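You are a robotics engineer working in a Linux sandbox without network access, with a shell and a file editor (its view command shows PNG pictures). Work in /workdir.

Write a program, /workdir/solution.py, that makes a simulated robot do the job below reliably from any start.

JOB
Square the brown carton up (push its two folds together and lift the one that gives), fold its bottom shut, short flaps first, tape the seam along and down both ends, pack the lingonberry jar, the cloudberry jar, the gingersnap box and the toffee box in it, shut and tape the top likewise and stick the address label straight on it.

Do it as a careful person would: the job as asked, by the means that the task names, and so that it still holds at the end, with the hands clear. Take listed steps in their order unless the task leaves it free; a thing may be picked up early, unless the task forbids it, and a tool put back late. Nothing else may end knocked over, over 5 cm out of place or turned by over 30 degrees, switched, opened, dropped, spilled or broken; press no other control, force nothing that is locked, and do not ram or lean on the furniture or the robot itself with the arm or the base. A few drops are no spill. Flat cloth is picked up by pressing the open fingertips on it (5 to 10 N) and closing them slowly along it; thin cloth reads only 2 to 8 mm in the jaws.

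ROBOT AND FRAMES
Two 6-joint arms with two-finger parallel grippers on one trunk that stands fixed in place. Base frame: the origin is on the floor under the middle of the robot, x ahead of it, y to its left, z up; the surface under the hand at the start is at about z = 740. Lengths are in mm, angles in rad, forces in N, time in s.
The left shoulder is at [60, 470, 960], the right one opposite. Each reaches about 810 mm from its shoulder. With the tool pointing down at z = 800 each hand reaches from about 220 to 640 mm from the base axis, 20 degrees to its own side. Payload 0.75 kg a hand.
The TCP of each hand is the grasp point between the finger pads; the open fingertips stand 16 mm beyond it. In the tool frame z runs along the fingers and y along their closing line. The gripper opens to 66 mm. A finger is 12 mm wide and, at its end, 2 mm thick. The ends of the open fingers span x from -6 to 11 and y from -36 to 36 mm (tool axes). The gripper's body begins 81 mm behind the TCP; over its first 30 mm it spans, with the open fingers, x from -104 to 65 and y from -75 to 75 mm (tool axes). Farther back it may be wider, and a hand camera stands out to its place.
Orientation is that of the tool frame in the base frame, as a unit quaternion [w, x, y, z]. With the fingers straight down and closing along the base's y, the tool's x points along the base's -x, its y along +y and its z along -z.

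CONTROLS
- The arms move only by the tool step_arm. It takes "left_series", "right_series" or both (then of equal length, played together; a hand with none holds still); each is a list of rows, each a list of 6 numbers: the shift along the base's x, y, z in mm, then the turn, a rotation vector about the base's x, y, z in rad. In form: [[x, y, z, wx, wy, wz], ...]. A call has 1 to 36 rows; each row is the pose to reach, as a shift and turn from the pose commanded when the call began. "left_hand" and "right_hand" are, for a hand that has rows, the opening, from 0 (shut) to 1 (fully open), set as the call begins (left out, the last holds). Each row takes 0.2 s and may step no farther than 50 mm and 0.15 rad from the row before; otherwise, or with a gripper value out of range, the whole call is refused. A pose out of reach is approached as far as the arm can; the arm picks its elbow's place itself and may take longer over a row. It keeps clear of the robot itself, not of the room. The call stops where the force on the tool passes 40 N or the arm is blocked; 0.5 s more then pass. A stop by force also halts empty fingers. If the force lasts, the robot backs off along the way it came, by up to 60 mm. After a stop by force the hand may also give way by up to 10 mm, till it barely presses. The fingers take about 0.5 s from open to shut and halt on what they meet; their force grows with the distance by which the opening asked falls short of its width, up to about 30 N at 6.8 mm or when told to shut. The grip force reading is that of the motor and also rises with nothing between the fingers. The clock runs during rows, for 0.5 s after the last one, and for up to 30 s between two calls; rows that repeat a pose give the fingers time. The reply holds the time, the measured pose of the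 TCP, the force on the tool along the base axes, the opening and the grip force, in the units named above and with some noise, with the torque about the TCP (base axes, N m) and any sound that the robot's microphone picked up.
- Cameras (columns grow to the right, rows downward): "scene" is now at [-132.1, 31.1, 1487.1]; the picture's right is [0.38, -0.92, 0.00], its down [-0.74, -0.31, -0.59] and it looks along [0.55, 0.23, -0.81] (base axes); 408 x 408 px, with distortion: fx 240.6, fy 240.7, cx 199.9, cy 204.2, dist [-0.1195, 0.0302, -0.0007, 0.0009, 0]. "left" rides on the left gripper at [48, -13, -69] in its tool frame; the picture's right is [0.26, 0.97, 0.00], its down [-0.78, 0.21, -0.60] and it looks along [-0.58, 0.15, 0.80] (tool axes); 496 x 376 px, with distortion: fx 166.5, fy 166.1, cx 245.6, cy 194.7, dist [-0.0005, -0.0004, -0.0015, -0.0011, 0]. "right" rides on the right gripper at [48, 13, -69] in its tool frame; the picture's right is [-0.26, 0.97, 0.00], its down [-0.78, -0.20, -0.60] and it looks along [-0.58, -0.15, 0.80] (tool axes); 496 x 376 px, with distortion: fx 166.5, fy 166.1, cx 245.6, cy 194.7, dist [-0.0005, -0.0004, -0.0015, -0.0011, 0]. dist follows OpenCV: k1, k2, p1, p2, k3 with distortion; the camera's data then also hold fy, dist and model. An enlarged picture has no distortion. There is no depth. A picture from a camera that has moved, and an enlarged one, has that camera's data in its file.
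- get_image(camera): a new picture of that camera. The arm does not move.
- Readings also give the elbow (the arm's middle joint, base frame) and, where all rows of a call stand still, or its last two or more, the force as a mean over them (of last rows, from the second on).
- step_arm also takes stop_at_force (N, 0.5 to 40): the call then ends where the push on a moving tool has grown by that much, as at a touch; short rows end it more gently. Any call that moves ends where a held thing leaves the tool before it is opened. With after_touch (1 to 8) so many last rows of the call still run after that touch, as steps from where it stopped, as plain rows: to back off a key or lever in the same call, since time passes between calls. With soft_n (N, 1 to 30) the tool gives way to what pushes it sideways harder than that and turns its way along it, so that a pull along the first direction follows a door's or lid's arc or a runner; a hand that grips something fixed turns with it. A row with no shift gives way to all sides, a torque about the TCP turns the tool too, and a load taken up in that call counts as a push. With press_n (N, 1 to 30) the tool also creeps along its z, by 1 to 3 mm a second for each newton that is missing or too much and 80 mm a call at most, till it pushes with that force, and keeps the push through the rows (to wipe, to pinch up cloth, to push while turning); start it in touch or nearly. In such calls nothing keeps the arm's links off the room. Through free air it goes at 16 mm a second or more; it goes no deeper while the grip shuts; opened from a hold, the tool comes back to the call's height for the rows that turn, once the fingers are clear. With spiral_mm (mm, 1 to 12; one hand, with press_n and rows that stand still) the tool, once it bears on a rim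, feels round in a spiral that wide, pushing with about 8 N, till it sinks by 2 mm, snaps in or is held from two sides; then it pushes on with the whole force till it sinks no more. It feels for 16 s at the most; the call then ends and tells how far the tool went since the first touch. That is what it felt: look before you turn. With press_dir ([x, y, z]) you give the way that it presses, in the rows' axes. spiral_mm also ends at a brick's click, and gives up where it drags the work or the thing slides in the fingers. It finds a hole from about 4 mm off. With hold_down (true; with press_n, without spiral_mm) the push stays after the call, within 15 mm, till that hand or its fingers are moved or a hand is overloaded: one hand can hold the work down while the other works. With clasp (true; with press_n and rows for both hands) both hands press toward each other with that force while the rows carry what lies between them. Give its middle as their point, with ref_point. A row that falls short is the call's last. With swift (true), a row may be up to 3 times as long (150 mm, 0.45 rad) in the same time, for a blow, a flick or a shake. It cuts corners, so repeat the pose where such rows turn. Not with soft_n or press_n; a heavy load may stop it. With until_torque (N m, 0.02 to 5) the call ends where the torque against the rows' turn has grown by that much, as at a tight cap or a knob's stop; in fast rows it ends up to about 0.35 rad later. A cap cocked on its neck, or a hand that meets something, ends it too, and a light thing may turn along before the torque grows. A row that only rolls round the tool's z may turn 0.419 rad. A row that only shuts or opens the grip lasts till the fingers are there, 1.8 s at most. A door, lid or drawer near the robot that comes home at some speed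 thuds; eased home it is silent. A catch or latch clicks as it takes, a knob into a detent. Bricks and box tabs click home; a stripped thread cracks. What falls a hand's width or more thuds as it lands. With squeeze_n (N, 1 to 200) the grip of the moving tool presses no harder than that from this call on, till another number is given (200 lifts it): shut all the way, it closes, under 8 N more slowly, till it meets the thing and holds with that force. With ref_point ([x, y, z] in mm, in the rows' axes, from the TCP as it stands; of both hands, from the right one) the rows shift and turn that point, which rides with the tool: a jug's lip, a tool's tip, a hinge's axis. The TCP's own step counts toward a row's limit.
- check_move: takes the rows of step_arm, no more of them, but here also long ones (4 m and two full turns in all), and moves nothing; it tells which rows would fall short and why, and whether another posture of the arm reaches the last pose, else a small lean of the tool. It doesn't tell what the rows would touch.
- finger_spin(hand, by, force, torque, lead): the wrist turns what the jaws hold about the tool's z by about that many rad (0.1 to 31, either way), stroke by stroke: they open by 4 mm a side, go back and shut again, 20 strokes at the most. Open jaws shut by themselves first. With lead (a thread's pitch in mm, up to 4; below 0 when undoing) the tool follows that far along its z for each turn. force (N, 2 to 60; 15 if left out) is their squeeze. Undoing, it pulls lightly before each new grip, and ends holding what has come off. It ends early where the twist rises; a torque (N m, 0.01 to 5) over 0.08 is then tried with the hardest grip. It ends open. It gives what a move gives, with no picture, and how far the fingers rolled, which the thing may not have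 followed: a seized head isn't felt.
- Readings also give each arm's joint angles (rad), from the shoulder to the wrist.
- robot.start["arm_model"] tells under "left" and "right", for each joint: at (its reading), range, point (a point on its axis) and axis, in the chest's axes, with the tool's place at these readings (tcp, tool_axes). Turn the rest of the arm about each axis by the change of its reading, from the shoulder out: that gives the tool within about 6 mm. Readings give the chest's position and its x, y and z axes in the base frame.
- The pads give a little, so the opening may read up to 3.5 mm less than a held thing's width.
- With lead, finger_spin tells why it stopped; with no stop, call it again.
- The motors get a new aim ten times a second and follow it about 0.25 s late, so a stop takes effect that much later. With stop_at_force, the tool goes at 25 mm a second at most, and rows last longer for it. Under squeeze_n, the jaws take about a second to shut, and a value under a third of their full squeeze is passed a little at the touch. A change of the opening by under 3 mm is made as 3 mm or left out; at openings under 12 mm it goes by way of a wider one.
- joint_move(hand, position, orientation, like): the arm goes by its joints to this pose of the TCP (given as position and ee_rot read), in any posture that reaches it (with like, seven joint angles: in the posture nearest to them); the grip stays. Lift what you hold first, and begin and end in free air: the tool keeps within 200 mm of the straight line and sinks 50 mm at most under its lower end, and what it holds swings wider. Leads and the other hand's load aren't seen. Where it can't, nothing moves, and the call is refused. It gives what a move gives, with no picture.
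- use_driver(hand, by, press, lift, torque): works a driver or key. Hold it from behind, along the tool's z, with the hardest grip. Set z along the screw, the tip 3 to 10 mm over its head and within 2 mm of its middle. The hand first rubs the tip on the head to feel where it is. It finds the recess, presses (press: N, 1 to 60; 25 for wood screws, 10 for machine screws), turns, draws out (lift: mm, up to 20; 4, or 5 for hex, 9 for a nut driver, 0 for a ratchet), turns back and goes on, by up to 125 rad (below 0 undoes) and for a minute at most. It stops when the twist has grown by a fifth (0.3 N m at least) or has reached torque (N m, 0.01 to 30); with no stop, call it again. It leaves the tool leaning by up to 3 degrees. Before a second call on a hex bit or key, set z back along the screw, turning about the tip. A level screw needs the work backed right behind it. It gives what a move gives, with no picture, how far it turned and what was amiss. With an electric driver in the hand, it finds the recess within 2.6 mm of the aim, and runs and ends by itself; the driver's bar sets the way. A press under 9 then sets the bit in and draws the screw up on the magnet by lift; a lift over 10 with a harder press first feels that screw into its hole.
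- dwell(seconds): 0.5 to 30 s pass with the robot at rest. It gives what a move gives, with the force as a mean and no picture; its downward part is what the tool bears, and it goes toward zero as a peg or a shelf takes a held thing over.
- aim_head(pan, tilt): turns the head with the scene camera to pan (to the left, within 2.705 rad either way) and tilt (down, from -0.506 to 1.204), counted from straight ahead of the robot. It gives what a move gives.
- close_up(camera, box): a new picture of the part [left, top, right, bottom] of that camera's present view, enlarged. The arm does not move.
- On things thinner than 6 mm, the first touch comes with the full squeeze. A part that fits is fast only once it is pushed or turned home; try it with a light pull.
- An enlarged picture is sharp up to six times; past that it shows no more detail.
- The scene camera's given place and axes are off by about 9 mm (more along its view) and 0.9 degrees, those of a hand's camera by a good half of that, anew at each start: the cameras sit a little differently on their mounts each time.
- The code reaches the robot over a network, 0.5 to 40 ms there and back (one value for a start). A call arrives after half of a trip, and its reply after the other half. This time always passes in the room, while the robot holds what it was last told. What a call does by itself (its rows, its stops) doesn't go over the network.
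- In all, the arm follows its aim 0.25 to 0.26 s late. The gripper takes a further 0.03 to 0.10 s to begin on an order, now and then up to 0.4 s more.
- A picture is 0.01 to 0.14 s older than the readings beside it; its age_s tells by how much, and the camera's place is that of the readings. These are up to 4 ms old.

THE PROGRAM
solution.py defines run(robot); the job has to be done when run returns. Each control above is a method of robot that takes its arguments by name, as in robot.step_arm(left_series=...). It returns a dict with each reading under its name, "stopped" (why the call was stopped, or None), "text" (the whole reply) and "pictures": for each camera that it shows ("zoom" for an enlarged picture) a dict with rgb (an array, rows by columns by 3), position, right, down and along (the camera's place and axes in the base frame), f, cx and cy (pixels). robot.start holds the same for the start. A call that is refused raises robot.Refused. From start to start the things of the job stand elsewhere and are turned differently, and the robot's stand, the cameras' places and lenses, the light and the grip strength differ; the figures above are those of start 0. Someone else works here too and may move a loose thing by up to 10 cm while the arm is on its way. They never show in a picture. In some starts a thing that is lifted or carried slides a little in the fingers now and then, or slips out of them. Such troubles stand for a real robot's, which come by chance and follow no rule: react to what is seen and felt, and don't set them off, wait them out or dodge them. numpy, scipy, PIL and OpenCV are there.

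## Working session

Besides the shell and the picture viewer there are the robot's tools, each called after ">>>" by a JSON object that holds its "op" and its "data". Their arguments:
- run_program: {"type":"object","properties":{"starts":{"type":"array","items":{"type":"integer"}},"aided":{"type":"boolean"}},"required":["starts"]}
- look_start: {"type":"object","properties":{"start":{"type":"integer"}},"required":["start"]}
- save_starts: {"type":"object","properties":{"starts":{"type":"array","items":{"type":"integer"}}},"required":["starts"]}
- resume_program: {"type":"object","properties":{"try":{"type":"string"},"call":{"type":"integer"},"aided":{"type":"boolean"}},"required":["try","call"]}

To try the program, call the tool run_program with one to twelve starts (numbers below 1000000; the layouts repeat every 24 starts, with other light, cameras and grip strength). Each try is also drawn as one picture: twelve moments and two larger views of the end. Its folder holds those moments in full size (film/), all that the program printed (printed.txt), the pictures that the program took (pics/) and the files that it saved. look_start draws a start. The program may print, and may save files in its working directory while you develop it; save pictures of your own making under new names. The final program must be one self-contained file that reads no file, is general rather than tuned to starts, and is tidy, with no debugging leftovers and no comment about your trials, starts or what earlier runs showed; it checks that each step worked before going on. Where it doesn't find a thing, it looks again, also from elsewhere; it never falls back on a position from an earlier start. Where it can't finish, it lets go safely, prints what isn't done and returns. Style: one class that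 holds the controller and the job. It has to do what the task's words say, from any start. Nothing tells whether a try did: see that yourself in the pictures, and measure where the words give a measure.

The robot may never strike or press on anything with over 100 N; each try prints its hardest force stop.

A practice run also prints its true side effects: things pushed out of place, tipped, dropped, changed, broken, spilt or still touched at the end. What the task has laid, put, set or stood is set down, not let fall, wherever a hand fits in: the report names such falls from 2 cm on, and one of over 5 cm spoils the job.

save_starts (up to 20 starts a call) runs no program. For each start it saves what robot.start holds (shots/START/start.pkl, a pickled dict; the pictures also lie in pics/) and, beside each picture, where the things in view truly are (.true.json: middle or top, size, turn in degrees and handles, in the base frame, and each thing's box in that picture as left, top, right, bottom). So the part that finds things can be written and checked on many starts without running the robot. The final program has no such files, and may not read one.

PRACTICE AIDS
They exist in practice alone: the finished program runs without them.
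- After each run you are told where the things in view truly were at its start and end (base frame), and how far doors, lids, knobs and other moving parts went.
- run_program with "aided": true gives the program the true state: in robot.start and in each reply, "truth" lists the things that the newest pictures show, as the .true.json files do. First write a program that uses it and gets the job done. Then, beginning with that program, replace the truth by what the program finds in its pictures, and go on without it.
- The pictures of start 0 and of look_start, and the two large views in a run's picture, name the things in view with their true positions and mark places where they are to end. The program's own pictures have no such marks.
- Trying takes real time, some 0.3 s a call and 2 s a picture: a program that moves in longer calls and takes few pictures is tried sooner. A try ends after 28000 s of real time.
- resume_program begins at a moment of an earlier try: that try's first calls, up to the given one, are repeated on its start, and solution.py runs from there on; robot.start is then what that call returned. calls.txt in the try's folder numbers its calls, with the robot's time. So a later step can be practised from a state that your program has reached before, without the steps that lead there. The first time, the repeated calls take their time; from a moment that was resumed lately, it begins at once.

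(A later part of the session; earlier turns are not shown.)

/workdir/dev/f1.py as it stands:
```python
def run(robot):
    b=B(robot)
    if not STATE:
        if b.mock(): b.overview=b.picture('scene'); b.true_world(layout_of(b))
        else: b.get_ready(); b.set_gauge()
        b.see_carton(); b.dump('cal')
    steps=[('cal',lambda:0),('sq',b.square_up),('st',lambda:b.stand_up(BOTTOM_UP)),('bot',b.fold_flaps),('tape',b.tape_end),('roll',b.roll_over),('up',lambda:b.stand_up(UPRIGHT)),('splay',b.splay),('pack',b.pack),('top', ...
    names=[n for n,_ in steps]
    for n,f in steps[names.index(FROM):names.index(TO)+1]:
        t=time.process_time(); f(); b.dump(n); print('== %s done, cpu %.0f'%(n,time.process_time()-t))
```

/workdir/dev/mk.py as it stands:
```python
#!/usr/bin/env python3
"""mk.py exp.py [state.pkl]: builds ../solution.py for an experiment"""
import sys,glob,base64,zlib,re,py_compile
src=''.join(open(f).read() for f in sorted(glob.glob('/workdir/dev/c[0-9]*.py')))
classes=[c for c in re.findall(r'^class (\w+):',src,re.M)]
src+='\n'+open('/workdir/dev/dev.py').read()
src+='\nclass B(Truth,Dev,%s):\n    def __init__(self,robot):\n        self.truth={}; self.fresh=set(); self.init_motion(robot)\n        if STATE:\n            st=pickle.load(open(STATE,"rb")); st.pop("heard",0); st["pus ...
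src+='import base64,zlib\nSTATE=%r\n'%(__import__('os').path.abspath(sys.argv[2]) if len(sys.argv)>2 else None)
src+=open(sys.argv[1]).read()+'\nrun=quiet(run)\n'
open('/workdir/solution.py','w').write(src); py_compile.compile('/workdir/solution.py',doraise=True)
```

```bash
cd /workdir/dev; ls -la; wc -l c*.py dev.py f1.py mk.py mock.py; cat c0_geom.py
```

```text
total 22832
drwxr-xr-x 3 agent agent    4096 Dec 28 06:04 .
drwxr-xr-x 8 agent agent    4096 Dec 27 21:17 ..
-rw-r--r-- 1 agent agent  189666 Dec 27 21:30 007_start20.pkl
-rw-r--r-- 1 agent agent  160902 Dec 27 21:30 007_start8.pkl
-rw-r--r-- 1 agent agent    2709 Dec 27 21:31 a.txt
-rw-r--r-- 1 agent agent    2719 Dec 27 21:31 b.txt
-rw-r--r-- 1 agent agent 1017422 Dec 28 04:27 b133.pkl
-rw-r--r-- 1 agent agent   10032 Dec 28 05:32 c0_geom.py
-rw-r--r-- 1 agent agent   10727 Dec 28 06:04 c1_motion.py
-rw-r--r-- 1 agent agent    9534 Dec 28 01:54 c2_cal.py
-rw-r--r-- 1 agent agent   13185 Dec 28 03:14 c3_plan.py
-rw-r--r-- 1 agent agent   31711 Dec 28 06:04 c4_shape.py
-rw-r--r-- 1 agent agent   26201 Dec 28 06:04 c5_job.py
-rw-r--r-- 1 agent agent   13475 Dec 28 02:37 c6_see.py
-rw-r--r-- 1 agent agent    5510 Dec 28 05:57 c7_fit.py
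-rw-r--r-- 1 agent agent    3372 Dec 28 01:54 cal.py
-rw-r--r-- 1 agent agent 1017244 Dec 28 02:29 cal125.pkl
-rw-r--r-- 1 agent agent 2515692 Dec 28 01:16 cal8.pkl
-rw-r--r-- 1 agent agent   15669 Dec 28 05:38 dev.py
-rw-r--r-- 1 agent agent  504921 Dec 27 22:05 drag16.pkl
-rw-r--r-- 1 agent agent 2515663 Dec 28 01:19 drag55.pkl
-rw-r--r-- 1 agent agent    1491 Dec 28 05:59 ds.py
-rwxr-xr-x 1 agent agent      72 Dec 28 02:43 e.sh
-rw-r--r-- 1 agent agent    1338 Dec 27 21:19 e1.py
-rw-r--r-- 1 agent agent    1643 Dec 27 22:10 e10.py
-rw-r--r-- 1 agent agent    1769 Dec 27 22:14 e11.py
-rw-r--r-- 1 agent agent     747 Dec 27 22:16 e12.py
-rw-r--r-- 1 agent agent    1274 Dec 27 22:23 e13.py
-rw-r--r-- 1 agent agent    1478 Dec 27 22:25 e14.py
-rw-r--r-- 1 agent agent    1322 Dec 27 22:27 e15.py
-rw-r--r-- 1 agent agent    1482 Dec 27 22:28 e16.py
-rw-r--r-- 1 agent agent    1084 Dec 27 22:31 e17.py
-rw-r--r-- 1 agent agent    1207 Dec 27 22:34 e18.py
-rw-r--r-- 1 agent agent    2596 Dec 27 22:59 e19.py
-rw-r--r-- 1 agent agent    1376 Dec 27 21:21 e2.py
-rw-r--r-- 1 agent agent    1190 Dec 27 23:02 e20.py
-rw-r--r-- 1 agent agent    1278 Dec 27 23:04 e21.py
-rw-r--r-- 1 agent agent    1555 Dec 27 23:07 e22.py
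-rw-r--r-- 1 agent agent    2399 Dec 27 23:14 e23.py
-rw-r--r-- 1 agent agent    1242 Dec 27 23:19 e24.py
-rw-r--r-- 1 agent agent     770 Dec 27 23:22 e25.py
-rw-r--r-- 1 agent agent    1934 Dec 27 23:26 e26.py
-rw-r--r-- 1 agent agent    1285 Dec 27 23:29 e27.py
-rw-r--r-- 1 agent agent    1830 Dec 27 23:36 e28.py
-rw-r--r-- 1 agent agent     978 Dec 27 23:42 e29.py
-rw-r--r-- 1 agent agent    1108 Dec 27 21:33 e3.py
-rw-r--r-- 1 agent agent    1596 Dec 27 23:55 e30.py
-rw-r--r-- 1 agent agent    1949 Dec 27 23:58 e31.py
-rw-r--r-- 1 agent agent     386 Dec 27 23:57 e32.py
-rw-r--r-- 1 agent agent     652 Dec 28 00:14 e33.py
-rw-r--r-- 1 agent agent    2859 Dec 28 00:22 e34.py
-rw-r--r-- 1 agent agent    1128 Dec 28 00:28 e35.py
-rw-r--r-- 1 agent agent     423 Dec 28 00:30 e36.py
-rw-r--r-- 1 agent agent     551 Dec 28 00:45 e37.py
-rw-r--r-- 1 agent agent     899 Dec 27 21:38 e4.py
-rw-r--r-- 1 agent agent    1713 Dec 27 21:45 e5.py
-rw-r--r-- 1 agent agent    1663 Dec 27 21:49 e7.py
-rw-r--r-- 1 agent agent     968 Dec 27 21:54 e8.py
-rw-r--r-- 1 agent agent    2085 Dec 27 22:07 e9.py
-rw-r--r-- 1 agent agent     323 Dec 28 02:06 ed.py
-rw-r--r-- 1 agent agent     676 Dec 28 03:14 f1.py
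-rw-r--r-- 1 agent agent 1017136 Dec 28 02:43 f125.pkl
-rw-r--r-- 1 agent agent    1415 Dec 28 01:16 f2.py
-rw-r--r-- 1 agent agent    1868 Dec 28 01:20 f3.py
-rw-r--r-- 1 agent agent    1491 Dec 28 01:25 f4.py
-rw-r--r-- 1 agent agent    1191 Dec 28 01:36 f5.py
-rw-r--r-- 1 agent agent     791 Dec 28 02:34 f6.py
-rw-r--r-- 1 agent agent    2993 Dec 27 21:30 fit.py
-rw-r--r-- 1 agent agent  512487 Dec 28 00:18 folded49.pkl
-rw-r--r-- 1 agent agent     768 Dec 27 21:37 fr.py
-rw-r--r-- 1 agent agent    1230 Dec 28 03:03 g1.py
-rw-r--r-- 1 agent agent     920 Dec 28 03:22 g2.py
-rw-r--r-- 1 agent agent    1435 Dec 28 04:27 g3.py
-rw-r--r-- 1 agent agent    1267 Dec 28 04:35 g4.py
-rwxr-xr-x 1 agent agent     171 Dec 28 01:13 go.sh
-rw-r--r-- 1 agent agent  505374 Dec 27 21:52 grip13.pkl
-rw-r--r-- 1 agent agent  505932 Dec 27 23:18 hold36.pkl
-rw-r--r-- 1 agent agent  506106 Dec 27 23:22 hover37.pkl
-rw-r--r-- 1 agent agent    1731 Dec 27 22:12 lay.py
-rw-r--r-- 1 agent agent     289 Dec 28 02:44 ld.py
-rwxr-xr-x 1 agent agent     199 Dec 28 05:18 lf.sh
-rwxr-xr-x 1 agent agent     210 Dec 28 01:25 lg.sh
-rw-r--r-- 1 agent agent    5872 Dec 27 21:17 lib.py
-rw-r--r-- 1 agent agent  518595 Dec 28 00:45 mid52.pkl
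-rwxr-xr-x 1 agent agent    1042 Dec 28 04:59 mk.py
-rwxr-xr-x 1 agent agent     100 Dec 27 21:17 mk.sh
-rwxr-xr-x 1 agent agent    3052 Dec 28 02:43 mock.py
-rw-r--r-- 1 agent agent    1265 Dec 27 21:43 mont.py
drwxr-xr-x 2 agent agent    4096 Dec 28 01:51 old
-rw-r--r-- 1 agent agent   22698 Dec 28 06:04 old_c5.txt
-rw-r--r-- 1 agent agent     475 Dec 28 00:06 p1.py
-rw-r--r-- 1 agent agent     703 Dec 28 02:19 p10.py
-rw-r--r-- 1 agent agent     517 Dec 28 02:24 p11.py
-rw-r--r-- 1 agent agent 1017774 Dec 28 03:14 p125.pkl
-rw-r--r-- 1 agent agent     652 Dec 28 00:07 p2.py
-rw-r--r-- 1 agent agent    1255 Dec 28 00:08 p3.py
-rw-r--r-- 1 agent agent    1123 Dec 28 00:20 p4.py
-rw-r--r-- 1 agent agent     780 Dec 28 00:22 p5.py
-rw-r--r-- 1 agent agent    1987 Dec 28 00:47 p6.py
-rw-r--r-- 1 agent agent     805 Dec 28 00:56 p7.py
-rw-r--r-- 1 agent agent     708 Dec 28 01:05 p8.py
-rw-r--r-- 1 agent agent    1037 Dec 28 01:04 p9.py
-rw-r--r-- 1 agent agent     884 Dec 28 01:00 plot.py
-rw-r--r-- 1 agent agent  506854 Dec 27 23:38 pre41.pkl
-rwxr-xr-x 1 agent agent     144 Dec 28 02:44 py
-rw-r--r-- 1 agent agent     456 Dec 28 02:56 q1.py
-rw-r--r-- 1 agent agent     980 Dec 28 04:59 q2.py
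-rw-r--r-- 1 agent agent     798 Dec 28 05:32 q3.py
-rw-r--r-- 1 agent agent     768 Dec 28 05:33 q4.py
-rw-r--r-- 1 agent agent  514906 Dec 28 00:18 ready49.pkl
-rw-r--r-- 1 agent agent 1017144 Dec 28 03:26 s125.pkl
-rw-r--r-- 1 agent agent  505906 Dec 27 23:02 sf32.pkl
-rw-r--r-- 1 agent agent  505940 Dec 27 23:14 sf35.pkl
-rwxr-xr-x 1 agent agent     133 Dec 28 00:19 sn.sh
-rw-r--r-- 1 agent agent  505806 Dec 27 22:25 sq24.pkl
-rw-r--r-- 1 agent agent    1121 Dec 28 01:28 st.py
-rw-r--r-- 1 agent agent 1017410 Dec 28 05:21 st137.pkl
-rw-r--r-- 1 agent agent    1051 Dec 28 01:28 st2.py
-rw-r--r-- 1 agent agent    2302 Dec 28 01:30 st3.py
-rw-r--r-- 1 agent agent  505825 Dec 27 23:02 st32.pkl
-rw-r--r-- 1 agent agent    2509 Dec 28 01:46 st4.py
-rw-r--r-- 1 agent agent    3484 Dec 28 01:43 st5.py
-rw-r--r-- 1 agent agent    3344 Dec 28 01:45 st6.py
-rw-r--r-- 1 agent agent    2517 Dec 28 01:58 st7.py
-rw-r--r-- 1 agent agent    1398 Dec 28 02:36 st8.py
-rw-r--r-- 1 agent agent     741 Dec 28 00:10 sv.py
-rw-r--r-- 1 agent agent    1831 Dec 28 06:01 t1.py
-rw-r--r-- 1 agent agent 1017966 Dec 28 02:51 t125.pkl
-rw-r--r-- 1 agent agent 1017658 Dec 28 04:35 t133.pkl
-rw-r--r-- 1 agent agent    1720 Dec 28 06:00 t2.py
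-rw-r--r-- 1 agent agent 1018012 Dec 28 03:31 t2125.pkl
-rw-r--r-- 1 agent agent     662 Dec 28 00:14 t3.py
-rw-r--r-- 1 agent agent     635 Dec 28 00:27 t4.py
-rw-r--r-- 1 agent agent  505302 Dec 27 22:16 t80.pkl
-rw-r--r-- 1 agent agent  506145 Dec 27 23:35 taped40.pkl
-rw-r--r-- 1 agent agent     832 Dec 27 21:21 tools.py
-rw-r--r-- 1 agent agent    1406 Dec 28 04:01 top.py
-rw-r--r-- 1 agent agent  506106 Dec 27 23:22 top37.pkl
-rw-r--r-- 1 agent agent    1722 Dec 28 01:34 tp.py
-rw-r--r-- 1 agent agent     810 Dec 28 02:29 tr.py
-rw-r--r-- 1 agent agent     916 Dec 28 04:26 tt.py
-rw-r--r-- 1 agent agent    1006 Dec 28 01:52 v1.py
-rw-r--r-- 1 agent agent    1258 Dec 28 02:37 v2.py
-rw-r--r-- 1 agent agent  505965 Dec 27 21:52 vert13.pkl
-rw-r--r-- 1 agent agent   21099 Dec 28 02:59 wp.pkl
-rw-r--r-- 1 agent agent    3361 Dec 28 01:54 wt.py
-rw-r--r-- 1 agent agent     322 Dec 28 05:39 x1.py
-rw-r--r-- 1 agent agent    2940 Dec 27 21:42 xv.py
   268 c0_geom.py
   211 c1_motion.py
   148 c2_cal.py
   226 c3_plan.py
   507 c4_shape.py
   528 c5_job.py
   222 c6_see.py
    87 c7_fit.py
    60 cal.py
   190 dev.py
    10 f1.py
    10 mk.py
    52 mock.py
  2519 total
import itertools
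import math
import re

import cv2
import numpy as np
from scipy.optimize import least_squares
from scipy.spatial.transform import Rotation

HANDS = ('left', 'right')
SIDE = {'left': -1, 'right': 1}
OTHER = {'left': 'right', 'right': 'left'}
TABLE = 740.0
ITEMS = ('gingersnap box', 'toffee box', 'lingonberry jar', 'cloudberry jar')
UP = np.array([0.0, 0.0, 1.0])
DOWN = np.diag([-1.0, 1.0, -1.0])
FLANGE = np.array([[0.0, 0.0, 1.0], [0.0, 1.0, 0.0], [-1.0, 0.0, 0.0]])
JOINT_RANGE = np.array([[-3.054, 3.054], [-1.815, 1.221], [0.035, 3.106],
                        [-3.054, 3.054], [-1.832, 2.199], [-3.054, 3.054]])
TIP = 16.0                                  # fingertips beyond the TCP
TOE, HEEL = (-0.5, 0, TIP), (10.0, 0, TIP)  # the corners of their ends; the heel is on the camera's side


class Failed(Exception):
    """A step of the job can't be done."""


def vec(*values):
    return np.array(values, float)


def unit(v):
    return np.asarray(v, float) / np.linalg.norm(v)


def turn(rotvec):
    return cv2.Rodrigues(np.asarray(rotvec, float))[0]


def turn_of(matrix):
    return Rotation.from_matrix(matrix).as_rotvec()


def about(axis, degrees):
    """Rotation matrices about a coordinate axis, for one angle or many."""
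    angle = np.radians(degrees)
    i, j = (axis + 1) % 3, (axis + 2) % 3
    m = np.zeros(np.shape(angle) + (3, 3))
    m[..., axis, axis] = 1
    m[..., i, i] = m[..., j, j] = np.cos(angle)
    m[..., j, i] = np.sin(angle)
    m[..., i, j] = -m[..., j, i]
    return m


def rx(degrees):
    return about(0, degrees)


def ry(degrees):
    return about(1, degrees)


def rz(degrees):
    return about(2, degrees)


def cos(degrees):
    return math.cos(math.radians(degrees))


def sin(degrees):
    return math.sin(math.radians(degrees))


def bearing(v):
    return math.degrees(math.atan2(v[1], v[0]))


def wrap(degrees, period=360.0):
    return (degrees + period / 2) % period - period / 2


def tool(heading, dip=90.0, roll=0.0):
    """Tool axes for fingers that point along a heading, `dip` degrees below level.
    At roll 0 the jaws close sideways and the hand's camera is underneath."""
    return rz(heading) @ ry(dip - 90) @ DOWN @ rz(roll)


def reaching(point, axes, spot):
    """The tool pose that puts its `spot` (tool axes) at a point."""
    return point - axes @ np.asarray(spot, float), axes


def raised(pose, by):
    return pose[0] + by * UP, pose[1]


def backed(pose, by):
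    return pose[0] - by * pose[1][:, 2], pose[1]


def within(frame, pose):
    """A pose that is given in a frame (origin, axes), in the base frame."""
    return frame[0] + frame[1] @ pose[0], frame[1] @ pose[1]


def relative(frame, pose):
    return frame[1].T @ (pose[0] - frame[0]), frame[1].T @ pose[1]


def carrier(thing, grasp):
    """The tool pose that brings a held thing, which lies at `grasp` in the tool's frame, to a pose."""
    axes = thing[1] @ grasp[1].T
    return thing[0] - axes @ grasp[0], axes


def between(a, b, part):
    return a[0] + part * (b[0] - a[0]), turn(part * turn_of(b[1] @ a[1].T)) @ a[1]


def shoulder_of(hand):
    return vec(60, -470 * SIDE[hand], 960)


def arm_frames(hand, q):
    """Elbow, wrist, the axes of upper arm, forearm and rolled forearm, and the tool's axes."""
    a, side = np.degrees(q), SIDE[hand]
    upper = rz(side * a[..., 0]) @ ry(a[..., 1])
    fore = upper @ ry(a[..., 2] - 90)
    rolled = fore @ rx(side * a[..., 3])
    elbow = shoulder_of(hand) + upper @ vec(60, 0, 300)
    return elbow, elbow + 300 * fore[..., 0], upper, fore, rolled, rolled @ ry(a[..., 4]) @ rx(side * a[..., 5]) @ FLANGE


def forward(hand, q):
    _, wrist, _, _, _, axes = arm_frames(hand, q)
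    return wrist + 200 * axes[..., 2], axes


def inverse(hand, position, axes, bend):
    """Joint angles for tool poses, with the wrist bent to the side `bend`, and how far (in mm) they are from a limit."""
    w = position - 200 * axes[..., 2] - shoulder_of(hand)
    upper, crank, length = math.hypot(60, 300), math.atan2(60, 300), np.linalg.norm(w, axis=-1)
    span = np.clip(length, 50, upper + 299.9)
    yaw = np.arctan2(w[..., 1], w[..., 0])
    q2 = (np.arctan2(np.hypot(w[..., 0], w[..., 1]), w[..., 2]) - crank
          - np.arccos((upper**2 + span**2 - 9e4) / (2 * upper * span)))
    q3 = math.pi + crank - np.arccos((upper**2 + 9e4 - span**2) / (600 * upper))
    m = np.swapaxes(rz(np.degrees(yaw)) @ ry(np.degrees(q2 + q3) - 90), -1, -2) @ axes @ FLANGE.T
    q = np.stack([SIDE[hand] * yaw, q2, q3, SIDE[hand] * np.arctan2(bend * m[..., 1, 0], -bend * m[..., 2, 0]),
                  bend * np.arccos(np.clip(m[..., 0, 0], -1, 1)),
                  SIDE[hand] * np.arctan2(bend * m[..., 0, 1], bend * m[..., 0, 2])], axis=-1)
    free = np.minimum(q - JOINT_RANGE[:, 0], JOINT_RANGE[:, 1] - q).min(axis=-1)
    reach = upper + 286 - length
    return q, np.minimum(np.minimum(reach, 0.4 * reach), 150 * np.minimum(free - 0.06, np.abs(q[..., 4]) - 0.1))


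def subdivide(paths, stride, swing):
    """Poses along straight lines through each hand's poses, the hands in step: positions and axes."""
    length = max(len(p) for p in paths.values())
    lines = {}
    for hand, path in paths.items():
        path = list(path) + [path[-1]] * (length + (length == 1) - len(path))
        p, r = np.array([x[0] for x in path]), np.array([x[1] for x in path])
        lines[hand] = p, r, np.diff(p, axis=0), turn_of(r[1:] @ np.swapaxes(r[:-1], 1, 2))
    counts = np.max([np.maximum(np.linalg.norm(d, axis=1) / stride, np.linalg.norm(w, axis=1) / swing)
                     for _, _, d, w in lines.values()], axis=0)
    counts = np.maximum(1, np.ceil(counts - 1e-6)).astype(int)
    leg = np.r_[0, np.repeat(np.arange(len(counts)), counts)]
    part = np.concatenate([[0]] + [np.arange(1, n + 1) / n for n in counts])[:, None]
    return {h: (p[leg] + d[leg] * part, Rotation.from_rotvec(w[leg] * part).as_matrix() @ r[leg])
            for h, (p, r, d, w) in lines.items()}


def joint_axes(hand, q):
    """A point on each joint's axis, and the axes' directions."""
    elbow, wrist, upper, fore, rolled, axes = arm_frames(hand, q)
    side, shoulder = SIDE[hand], shoulder_of(hand)
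    return (np.array([shoulder, shoulder, elbow, wrist, wrist, wrist]),
            np.array([side * UP, upper[:, 1], upper[:, 1], side * fore[:, 0], rolled[:, 1], side * axes[:, 2]]))


def joint_torques(pivots, directions, point, force):
    """The torque (N m) of a force at a point about each joint."""
    return (np.cross(point - pivots, force) * directions).sum(axis=1) / 1000


def arm_weight(hand, q):
    pivots, directions = joint_axes(hand, q)
    shoulder, elbow, wrist = pivots[1:4]
    masses = ((0.8, shoulder + 0.7 * (elbow - shoulder), 1), (0.75, elbow + 0.6 * (wrist - elbow), 2),
              (0.72, wrist + forward(hand, q)[1] @ vec(-8, 0, 90), 5))
    return sum(joint_torques(pivots, directions, at, -9.81 * mass * UP) * (np.arange(6) <= link) for mass, at, link in masses)


def block(low, high):
    """A box as its middle, axes and half sizes."""
    low, high = vec(*low), vec(*high)
    return (low + high) / 2, np.eye(3), np.abs(high - low) / 2


def placed(frame, boxes):
    return [(*within(frame, b), b[2]) for b in boxes]


def skin(boxes, step):
    """Points on the faces of boxes."""
    points = []
    for middle, axes, half in boxes:
        grid = np.stack(np.meshgrid(*[np.linspace(-1, 1, 2 + int(2 * h / step)) for h in half]), -1).reshape(-1, 3)
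        points.append(middle + (grid[np.abs(grid).max(axis=1) > 0.999] * half) @ axes.T)
    return np.concatenate(points)


def gaps(points, boxes, far=60.0):
    """For each set of points its least distance from the boxes, below zero inside them."""
    least = np.full(len(points), far)
    low, high = points.min(axis=1), points.max(axis=1)
    for middle, axes, half in boxes:
        extent = np.abs(axes) @ half + far
        near = ((low < middle + extent) & (high > middle - extent)).all(axis=1)
        if near.any():
            d = np.abs((points[near] - middle) @ axes) - half
            outside = np.maximum(d, 0)
            distance = np.sqrt(np.einsum('ijk,ijk->ij', outside, outside))
            distance += np.minimum(np.maximum(np.maximum(d[..., 0], d[..., 1]), d[..., 2]), 0)
            least[near] = np.minimum(least[near], distance.min(axis=1))
    return least


def project(view, points):
    p = np.atleast_2d(points) - view['position']
    depth = np.maximum(p @ view['along'], 1e-3)
    x, y = p @ view['right'] / depth, p @ view['down'] / depth
    if 'dist' in view:
        k1, k2, p1, p2, k3 = view['dist']
        r2 = np.minimum(x * x + y * y, 4.0)
        gain = 1 + r2 * (k1 + r2 * (k2 + r2 * k3))
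        x, y = (x * gain + 2 * p1 * x * y + p2 * (r2 + 2 * x * x),
                y * gain + p1 * (r2 + 2 * y * y) + 2 * p2 * x * y)
    return np.column_stack([view['f'] * x + view['cx'], view.get('fy', view['f']) * y + view['cy']])


def rays(view, pixels):
    pixels = np.atleast_2d(np.asarray(pixels, float))
    n = (pixels - (view['cx'], view['cy'])) / (view['f'], view.get('fy', view['f']))
    if 'dist' in view:
        n = cv2.undistortPoints(n[:, None, :], np.eye(3), np.asarray(view['dist'], float))[:, 0, :]
    d = n[:, :1] * view['right'] + n[:, 1:] * view['down'] + view['along']
    return d / np.linalg.norm(d, axis=1, keepdims=True)


def on_level(view, pixels, z):
    d = rays(view, pixels)
    return view['position'] + d * ((z - view['position'][2]) / d[:, 2])[:, None]


def displaced(view, position, rotation):
    """The same picture, taken from `position` by the camera turned by `rotation`."""
    return {**view, 'position': position, **{k: rotation @ view[k] for k in ('right', 'down', 'along')}}


def resample(view, points):
    """The picture's colours at a grid of points."""
    pixels = np.clip(project(view, points.reshape(-1, 3)), -50, 5000).astype(np.float32)
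    return cv2.remap(view['rgb'], pixels.reshape(*points.shape[:2], 2), None, cv2.INTER_LINEAR)
```

```bash
cd /workdir/dev; cat c1_motion.py c2_cal.py
```

```text
class Motion:
    SAG = vec(0, -3.9, -1.8, -12, -3, 0) / 1000           # rad for each N m of the arm's weight
    RUB = vec(2.4, 9.0, 8.3, 2.8, 4.1, 3.1) / 1000        # rad that a joint trails its command
    GIVE = vec(4, 4, 6, 37, 37, 60) / 1000                # rad for each N m of a load
    RUB_LOADED = vec(0, 1.5, 0, 0, 0, 0) / 1000           # and more for each N m

    def init_motion(self, robot):
        self.robot = robot
        self.reading = robot.start
        self.joint_error = {h: np.zeros(6) for h in HANDS}
        self.mount_error = {c: np.zeros(6) for c in HANDS + ('scene',)}
        self.aim, self.sent, self.slack, self.trim = {}, {}, {}, {}
        self.grasp = None
        self.push = {}
        self.opening = {h: 66.0 for h in HANDS}
        self.held = {h: [] for h in HANDS}
        self.world, self.things, self.wood = {}, {}, {}
        for hand in HANDS:
            self.restart(hand)
            self.resync(hand)

    # ------------------------------------------------------------------ arms

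    def call(self, name, **arguments):
        reply = getattr(self.robot, name)(**arguments)
        if 'left_position' in reply:
            self.reading = reply
        return reply

    def heard(self):
        return ' '.join(line for line in self.reading['text'].splitlines() if line.startswith('heard'))

    def read_joints(self, hand):
        return np.delete(np.array(self.reading[hand + '_joint angles'], float), 2)

    def joints(self, hand):
        return self.read_joints(hand) + self.joint_error[hand]

    def pose(self, hand):
        return forward(hand, self.joints(hand))

    def aimed(self, hand):
        return forward(hand, self.aim[hand])

    def width(self, hand):
        return self.reading[hand + '_gripper_width']

    def restart(self, hand):
        """Take the arm's present pose as the commanded one."""
        self.aim[hand] = self.joints(hand)
        self.sent[hand] = self.read_joints(hand)
        self.slack[hand] = np.zeros(6)
        self.trim[hand] = np.zeros(6)

    def resync(self, hand):
        """In free air: reckon the commanded pose anew from the reading."""
        self.aim[hand] = self.joints(hand)
        self.trim[hand] = np.zeros(6)
        self.sent[hand] = self.order(hand, self.aim[hand])

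    def order(self, hand, q):
        """The joint command that brings the soft, rubbing joints to the true angles q."""
        self.slack[hand] = np.clip(self.slack[hand] + (q - self.aim[hand]) / 0.002, -1, 1)
        self.trim[hand] = self.trim[hand] * np.exp(-np.abs(q - self.aim[hand]) / 0.08)
        self.aim[hand] = q
        weight = arm_weight(hand, q)
        order = q - self.joint_error[hand] + self.SAG * weight + self.trim[hand]
        if hand == 'right' and self.grasp is not None:
            order = order + self.GIVE * joint_torques(*joint_axes(hand, q), within(forward(hand, q), self.grasp)[0], 3.0 * UP)
        if hand in self.push:
            position, axes = forward(hand, q)
            order = order + self.GIVE * joint_torques(*joint_axes(hand, q), position + TIP * axes[:, 2], axes @ self.push[hand])
        return order + self.slack[hand] * (self.RUB + self.RUB_LOADED * np.abs(weight))

    def send(self, orders, grips=None, **options):
        """Play lists of joint commands; says whether the arms went through without a stop."""
        hands = list(orders)
        self.opening.update(grips or {})
        last = {h: self.sent[h] for h in hands}
        rows = []
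        for step in zip(*orders.values()):
            step = dict(zip(hands, step))
            parts = max(self.row_count(h, last[h], step[h]) for h in hands)
            rows += [{h: last[h] + (step[h] - last[h]) * (k + 1) / parts for h in hands} for k in range(parts)]
            last = step
        while rows:
            series = {h: [] for h in hands}
            begin = {h: forward(h, self.sent[h]) for h in hands}
            count = 0
            for row in rows[:36]:
                poses = {h: forward(h, row[h]) for h in hands}
                turns = {h: turn_of(poses[h][1] @ begin[h][1].T) for h in hands}
                if max(np.linalg.norm(t) for t in turns.values()) > 2.8:
                    break
                for h in hands:
                    series[h].append([float(v) for v in (*(poses[h][0] - begin[h][0]), *turns[h])])
                count += 1
            arguments = {h + '_series': series[h] for h in hands}
            arguments.update({h + '_hand': float(np.clip(w / 66.0, 0, 1)) for h, w in (grips or {}).items()})
            if self.call('step_arm', **arguments, **options)['stopped']:
                for h in hands:
                    self.restart(h)
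                return False
            self.sent.update(rows[count - 1])
            rows = rows[count:]
            if any(f'{h} hand out of reach' in self.reading['text'] and np.abs(self.sent[h] - self.read_joints(h)).max() > 0.1 for h in hands):
                for h in hands:
                    self.resync(h)
                return False
        return True

    @staticmethod
    def row_count(hand, q0, q1):
        p, r = forward(hand, np.linspace(q0, q1, 7))
        turns = turn_of(r[1:] @ np.swapaxes(r[:-1], 1, 2))
        return max(1, math.ceil(6 * max(np.linalg.norm(np.diff(p, axis=0), axis=1).max() / 46,
                                        np.linalg.norm(turns, axis=1).max() / 0.138)))

    def play(self, tracks, grips=None, rest=0, **options):
        """Play lists of true joint angles, one list a hand; the shorter list waits at its end."""
        length = max(len(t) for t in tracks.values()) + rest
        return self.send({h: [self.order(h, t[min(i, len(t) - 1)]) for i in range(length)] for h, t in tracks.items()}, grips, **options)

    def leap(self, hand, q):
        """Go by the joints, which is the only sure way through the straight wrist."""
        orders = np.linspace(self.sent[hand], self.order(hand, q), 7)[1:]
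        position, axes = forward(hand, orders[-1])
        try:
            went = not self.call('joint_move', hand=hand, position=position.tolist(), like=np.insert(orders[-1], 2, 0).tolist(),
                                 orientation=np.roll(Rotation.from_matrix(axes).as_quat(), 1).tolist())['stopped']
            self.sent[hand] = orders[-1]
        except self.robot.Refused:
            went = self.send({hand: list(orders)})
        if not went or np.abs(self.joints(hand) - q).max() > 0.15:
            self.resync(hand)
            return False
        return True

    def trace(self, paths, stride=20.0, swing=0.09):
        """Joint tracks along straight lines through poses (position, axes), the hands in step."""
        tracks = {}
        for hand, poses in subdivide({h: [self.aimed(h), *p] for h, p in paths.items()}, stride, swing).items():
            track, room = inverse(hand, *poses, np.sign(self.aim[hand][4]))
            if room[1:].min() < min(-11, room[0] - 1) or np.abs(np.diff(track, axis=0)).max() > 1.2:
                raise Failed(f'the {hand} hand cannot reach {np.round(paths[hand][-1][0])}')
            tracks[hand] = list(track[1:])
        return tracks

    def follow(self, paths, stride=20.0, swing=0.09, grips=None, **options):
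        """Go along straight lines through poses. The joints' friction can feign a push, so one stop is passed over."""
        tracks = self.trace(paths, stride, swing)
        if not self.play(tracks, grips, **options):
            done = int(np.argmin(sum(np.abs(np.array(t) - self.aim[h]).sum(axis=1) for h, t in tracks.items())))
            if not self.play({h: t[done:] for h, t in tracks.items()}, grips, **options):
                raise Failed(f'the {" or the ".join(paths)} hand is held up')

    def grip(self, grips, rows=3, **options):
        return self.send({h: [self.sent[h]] * rows for h in grips}, grips, **options)

    def bear(self, forces):
        """Let the fingertips press with about these forces, which turn with the hands, from now on; None ends it."""
        for hand, force in forces.items():
            self.push.pop(hand, None)
            if force is not None:
                self.push[hand] = self.aimed(hand)[1].T @ force
        return self.send({h: list(np.linspace(self.sent[h], self.order(h, self.aim[h]), 6)[1:]) for h in forces})

    def lag(self, hand):
        """How far the TCP is behind its aim."""
        return self.aimed(hand)[0] - self.pose(hand)[0]

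    def take_in(self, hand, part):
        """In free air: put a part of the lag down to the commanded pose, which is known only by reckoning."""
        position, axes = forward(hand, self.sent[hand])
        twist = turn_of(self.pose(hand)[1] @ self.aimed(hand)[1].T)
        axes = turn(part * twist * (np.linalg.norm(twist) > 0.025)) @ axes
        self.sent[hand] = inverse(hand, position - part * self.lag(hand), axes, np.sign(self.sent[hand][4]))[0]

    def settle(self, *hands, within=1.5):
        """In free air: take out what is left between aim and reading."""
        for _ in range(2):
            orders = {}
            for h in hands:
                miss = self.aim[h] - self.joints(h)
                if np.linalg.norm(self.lag(h)) > within or np.abs(miss).max() > 0.015 * within:
                    moving = np.abs(miss) > 0.002
                    self.trim[h] = self.trim[h] + np.where(moving, 0.8 * miss, 0)
                    self.slack[h] = np.where(moving, np.sign(miss), self.slack[h])
                    orders[h] = list(np.linspace(self.sent[h], self.order(h, self.aim[h]), 5)[1:])
            if orders:
                self.send(orders)

    # --------------------------------------------------------------- cameras

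    def corrected(self, camera, picture, q=None, joint_error=None, mount=None):
        """A picture with its camera's true place."""
        mount = self.mount_error[camera] if mount is None else mount
        if camera == 'scene':
            axes = np.column_stack([picture['right'], picture['down'], picture['along']])
            return displaced(picture, picture['position'] + axes @ mount[:3], axes @ turn(mount[3:]) @ axes.T)
        q = self.read_joints(camera) if q is None else q
        joint_error = self.joint_error[camera] if joint_error is None else joint_error
        (p0, r0), (p1, r1) = forward(camera, q), forward(camera, q + joint_error)
        return displaced(picture, p1 + r1 @ (r0.T @ (picture['position'] - p0) + mount[:3]), r1 @ turn(mount[3:]) @ r0.T)

    def picture(self, camera):
        return self.call('get_image', camera=camera)['pictures'][camera]

    def enlarged(self, camera, box):
        return self.call('close_up', camera=camera, box=[int(round(v)) for v in box])['pictures']['zoom']


class Calib:
    # ----------------------------------------------------------- calibration

    @staticmethod
    def grain(image):
        """The wood's pattern without the shading, and where there is wood."""
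        f = image.astype(np.float32) + 4
        wood = (f[..., 0] > 1.08 * f[..., 1]) & (f[..., 1] > 1.05 * f[..., 2]) & (f[..., 0] > 35)
        wood = cv2.erode(wood.astype(np.uint8), np.ones((5, 5), np.uint8)).astype(np.float32)
        level = np.log(f[..., 1] + f[..., 2]) * wood
        fine, coarse = (cv2.GaussianBlur(level, (0, 0), s) / (cv2.GaussianBlur(wood, (0, 0), s) + 1e-4) for s in (1, 6))
        return np.clip(fine - coarse, -0.1, 0.1) * wood, wood

    def ground(self, eye):
        """The map's grid, lifted onto the flat carton, and where it is open to the eye."""
        grid = self.map_grid()
        x, y, _ = np.moveaxis((grid - self.carton['floor'][0]) @ self.carton['floor'][1], 2, 0)
        outside = np.maximum(np.abs(x - 70) - 170, np.abs(y) - 121)
        grid[..., 2] += np.where(outside < 0, np.interp(x, (-100, 40), (7, 12.5)), 0)
        covered = hidden(eye, grid[::4, ::4].reshape(-1, 3), self.obstacles('carton')).reshape(grid[::4, ::4].shape[:2])
        return grid, (np.abs(outside) > 8) & ~np.kron(covered, np.ones((4, 4), bool))[:grid.shape[0], :grid.shape[1]]

    def match_grain(self, ground, view, search):
        """Places of the map that the hand's picture shows, and the places where the head saw the same."""
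        grid, usable, reference = ground
        pattern, wood = self.grain(resample(view, grid))
        half, pairs = 14, []
        edge = half + search
        for v, u in itertools.product(*[range(edge, size - edge, 12) for size in self.MAP_SIZE]):
            patch = np.s_[v - half:v + half + 1, u - half:u + half + 1]
            away = grid[v, u] - view['position']
            if math.hypot(away[0], away[1]) > -1.8 * away[2] or wood[patch].mean() < 0.95 or not usable[patch].all():
                continue
            score = cv2.matchTemplate(reference[v - edge:v + edge + 1, u - edge:u + edge + 1], pattern[patch], cv2.TM_CCOEFF_NORMED)
            _, best, _, (i, j) = cv2.minMaxLoc(score)
            if best < 0.55 or not (0 < i < 2 * search and 0 < j < 2 * search):
                continue
            bend_u, bend_v = 2 * best - score[j, i - 1] - score[j, i + 1], 2 * best - score[j - 1, i] - score[j + 1, i]
            if min(bend_u, bend_v) > 0.01:
                pairs.append((u, v, u + i - search + (score[j, i + 1] - score[j, i - 1]) / (2 * bend_u),
                              v + j - search + (score[j + 1, i] - score[j - 1, i]) / (2 * bend_v)))
        return np.array(pairs, np.float32).reshape(-1, 2, 2)

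    def register(self, ground, view, search):
        """Tie a hand's picture to the table's map: pixels and map points, or None."""
        x = np.zeros(6)
        for reach in (search, 8, 4):
            current = displaced(view, view['position'] + x[:3], turn(x[3:]))
            pairs = self.match_grain(ground, current, reach)
            if len(pairs) < 12:
                return None
            shown, points = np.moveaxis(cv2.remap(ground[0].astype(np.float32), pairs, None, cv2.INTER_LINEAR), 1, 0)
            pixels, good = project(current, shown), np.ones(len(pairs), bool)
            if reach == search:
                good = cv2.estimateAffine2D(pairs[:, 0].copy(), pairs[:, 1].copy(), ransacReprojThreshold=3)[1][:, 0] > 0

            def misses(x, keep):
                return project(displaced(view, view['position'] + x[:3], turn(x[3:])), points[keep]) - pixels[keep]

            x = least_squares(lambda x: np.r_[misses(x, good).ravel(), x[:3] / 30, x[3:] / 0.1], x, loss='cauchy',
                              f_scale=0.6, x_scale=[1, 1, 1, 0.004, 0.004, 0.004]).x
        good = np.linalg.norm(misses(x, slice(None)), axis=1) < 1.0
        if good.sum() < max(14, 0.5 * len(good)):
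            return None
        keep = np.flatnonzero(good)[np.linspace(0, good.sum() - 1, min(30, good.sum())).astype(int)]
        return pixels[keep], points[keep]

    @staticmethod
    def find_fingertips(hand, pictures):
        """The pixels of the two open fingers' ends. The fingers are what stays dark in all of a hand's pictures."""
        light = np.sort([np.log(p['rgb'].sum(axis=2) + np.float32(30)) for p in pictures], axis=0)[-2].astype(np.float32)
        light = cv2.resize(light[:, ::-SIDE[hand]][100:250, 120:350], None, fx=3, fy=3, interpolation=cv2.INTER_CUBIC)
        light = np.minimum(light, np.percentile(light, 12) + 0.9)
        light = light - cv2.GaussianBlur(light, (0, 0), 7)
        ends = []
        for first, wedge in ((0, ((-78, -2), (0, -8), (0, 8), (-67, 130))), (345, ((108, 60), (3.4, -6.1), (-3.4, 6.1), (8, 104)))):
            shape = cv2.fillPoly(np.ones((1080, 1080), np.float32), [((np.array(wedge) + 20) * 27).astype(np.int32)], 0)
            shape = cv2.resize(shape, (120, 120), interpolation=cv2.INTER_AREA)
            shape = cv2.GaussianBlur(shape, (0, 0), 1.5) - cv2.GaussianBlur(shape, (0, 0), 7)
            i, j = cv2.minMaxLoc(cv2.matchTemplate(light[:, first:first + 345], shape, cv2.TM_CCOEFF_NORMED))[3]
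            u = 119.5 + (first + i + 60) / 3
            ends.append((u if hand == 'left' else pictures[0]['rgb'].shape[1] - 1 - u, 99.5 + (j + 60) / 3))
        return np.array(ends[::-SIDE[hand]])

    def adjust(self, ties, tips):
        """Fit the joints' and the cameras' errors to the ties between the hands' pictures and the head's, and to the fingertips."""
        spread = np.r_[7, 7, 14, [0.011] * 3, *[np.r_[0.015, 0.005, 0.005, [0.045] * 3, 4.5, 4.5, 5.5, [0.007] * 3]] * 2]

        def misses(x):
            scene, views = self.corrected('scene', self.overview, mount=x[:6]), {}
            out = [x / spread]
            for hand, picture, q, pixels, scene_pixels, levels in ties:
                own = x[6:18] if hand == 'left' else x[18:]
                views[hand] = self.corrected(hand, picture, q, own[:6], own[6:]), forward(hand, q + own[:6])
                out.append((project(views[hand][0], on_level(scene, scene_pixels, levels)) - pixels).ravel() / 2)
            for hand in tips.keys() & views.keys():
                view, (position, axes) = views[hand]
                out.append((project(view, position + np.array([(4.7, y, 16.5) for y in (-33.5, 33.5)]) @ axes.T) - tips[hand]).ravel())
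            return np.concatenate(out)

        first = np.r_[self.mount_error['scene'], *[np.r_[self.joint_error[h], self.mount_error[h]] for h in HANDS]]
        fit = least_squares(misses, first, loss='soft_l1', x_scale=spread)
        self.mount_error['scene'] = fit.x[:6]
        for hand, own in zip(HANDS, (fit.x[6:18], fit.x[18:])):
            self.aim[hand] = self.aim[hand] + own[:6] - self.joint_error[hand]
            self.joint_error[hand], self.mount_error[hand] = own[:6], own[6:]
        return 2 * np.median(np.abs(fit.fun[len(spread):]))

    def calibrate(self, pictures):
        """The hands' cameras look, from several postures, at the wood that the head's pictures show."""
        grid, usable = self.ground(self.overview['position'])
        ground = grid, usable, self.grain(self.mosaic(pictures[1:], grid))[0]
        ties, taken = [], {h: [] for h in HANDS}
        postures = ((420, 440, 960, 0, 85, 0), (430, 330, 940, 50, 60, 10), (400, 400, 930, 30, 70, 95),
                    (330, 190, 940, 85, 65, 60), (400, 170, 930, 65, 50, -20), (470, 300, 920, 20, 55, -85),
                    (500, 450, 900, -20, 65, -60), (380, 330, 910, 80, 95, 0), (420, 260, 930, 95, 35, 100))
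        for x, y, z, heading, dip, roll in postures:
            goals = {h: self.posture(h, (vec(x, -s * y, z), tool(s * heading, dip, -s * roll))) for h, s in SIDE.items()}
            goals = {h: q for h, q in goals.items() if self.clearance(h, [q], self.obstacles())[0] > 30}
            self.travel(goals)
            for hand in goals:
                taken[hand].append(self.picture(hand))
                guess = self.corrected(hand, taken[hand][-1])
                below = np.r_[guess['position'][:2], TABLE]
                guess['position'] += on_level(self.overview, project(self.corrected('scene', self.overview), below), TABLE)[0] - below
                found = self.register(ground, guess, 20 if any(t[0] == hand for t in ties) else 40)
                if found is not None:
                    ties.append((hand, taken[hand][-1], self.read_joints(hand), found[0], project(self.overview, found[1]), found[1][:, 2]))
            if ties:
                self.adjust(ties, {})
        if min(sum(t[0] == h for t in ties) for h in HANDS) < 3:
            raise Failed('the hands could not be calibrated on the table')
        miss = self.adjust(ties, {h: self.find_fingertips(h, taken[h]) for h in HANDS})
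        print('ties', [sum(t[0] == h for t in ties) for h in HANDS], 'miss %.2f' % miss, *[(self.joint_error[h] * 1000).round() for h in HANDS])
        self.wood.update({h: self.wood_colour([p['rgb'] for p in taken[h]]) for h in HANDS})

    def get_ready(self):
        self.park(*HANDS)
        self.call('aim_head', pan=0.0, tilt=0.85)
        self.overview = self.picture('scene')
        pictures = self.table_pictures()
        if 'carton' in self.survey(pictures):
            raise Failed('the flat carton is not to be seen')
        self.calibrate(pictures)
        self.park(*HANDS)
        self.things.clear()
        print('missing', self.survey(self.table_pictures()))
```

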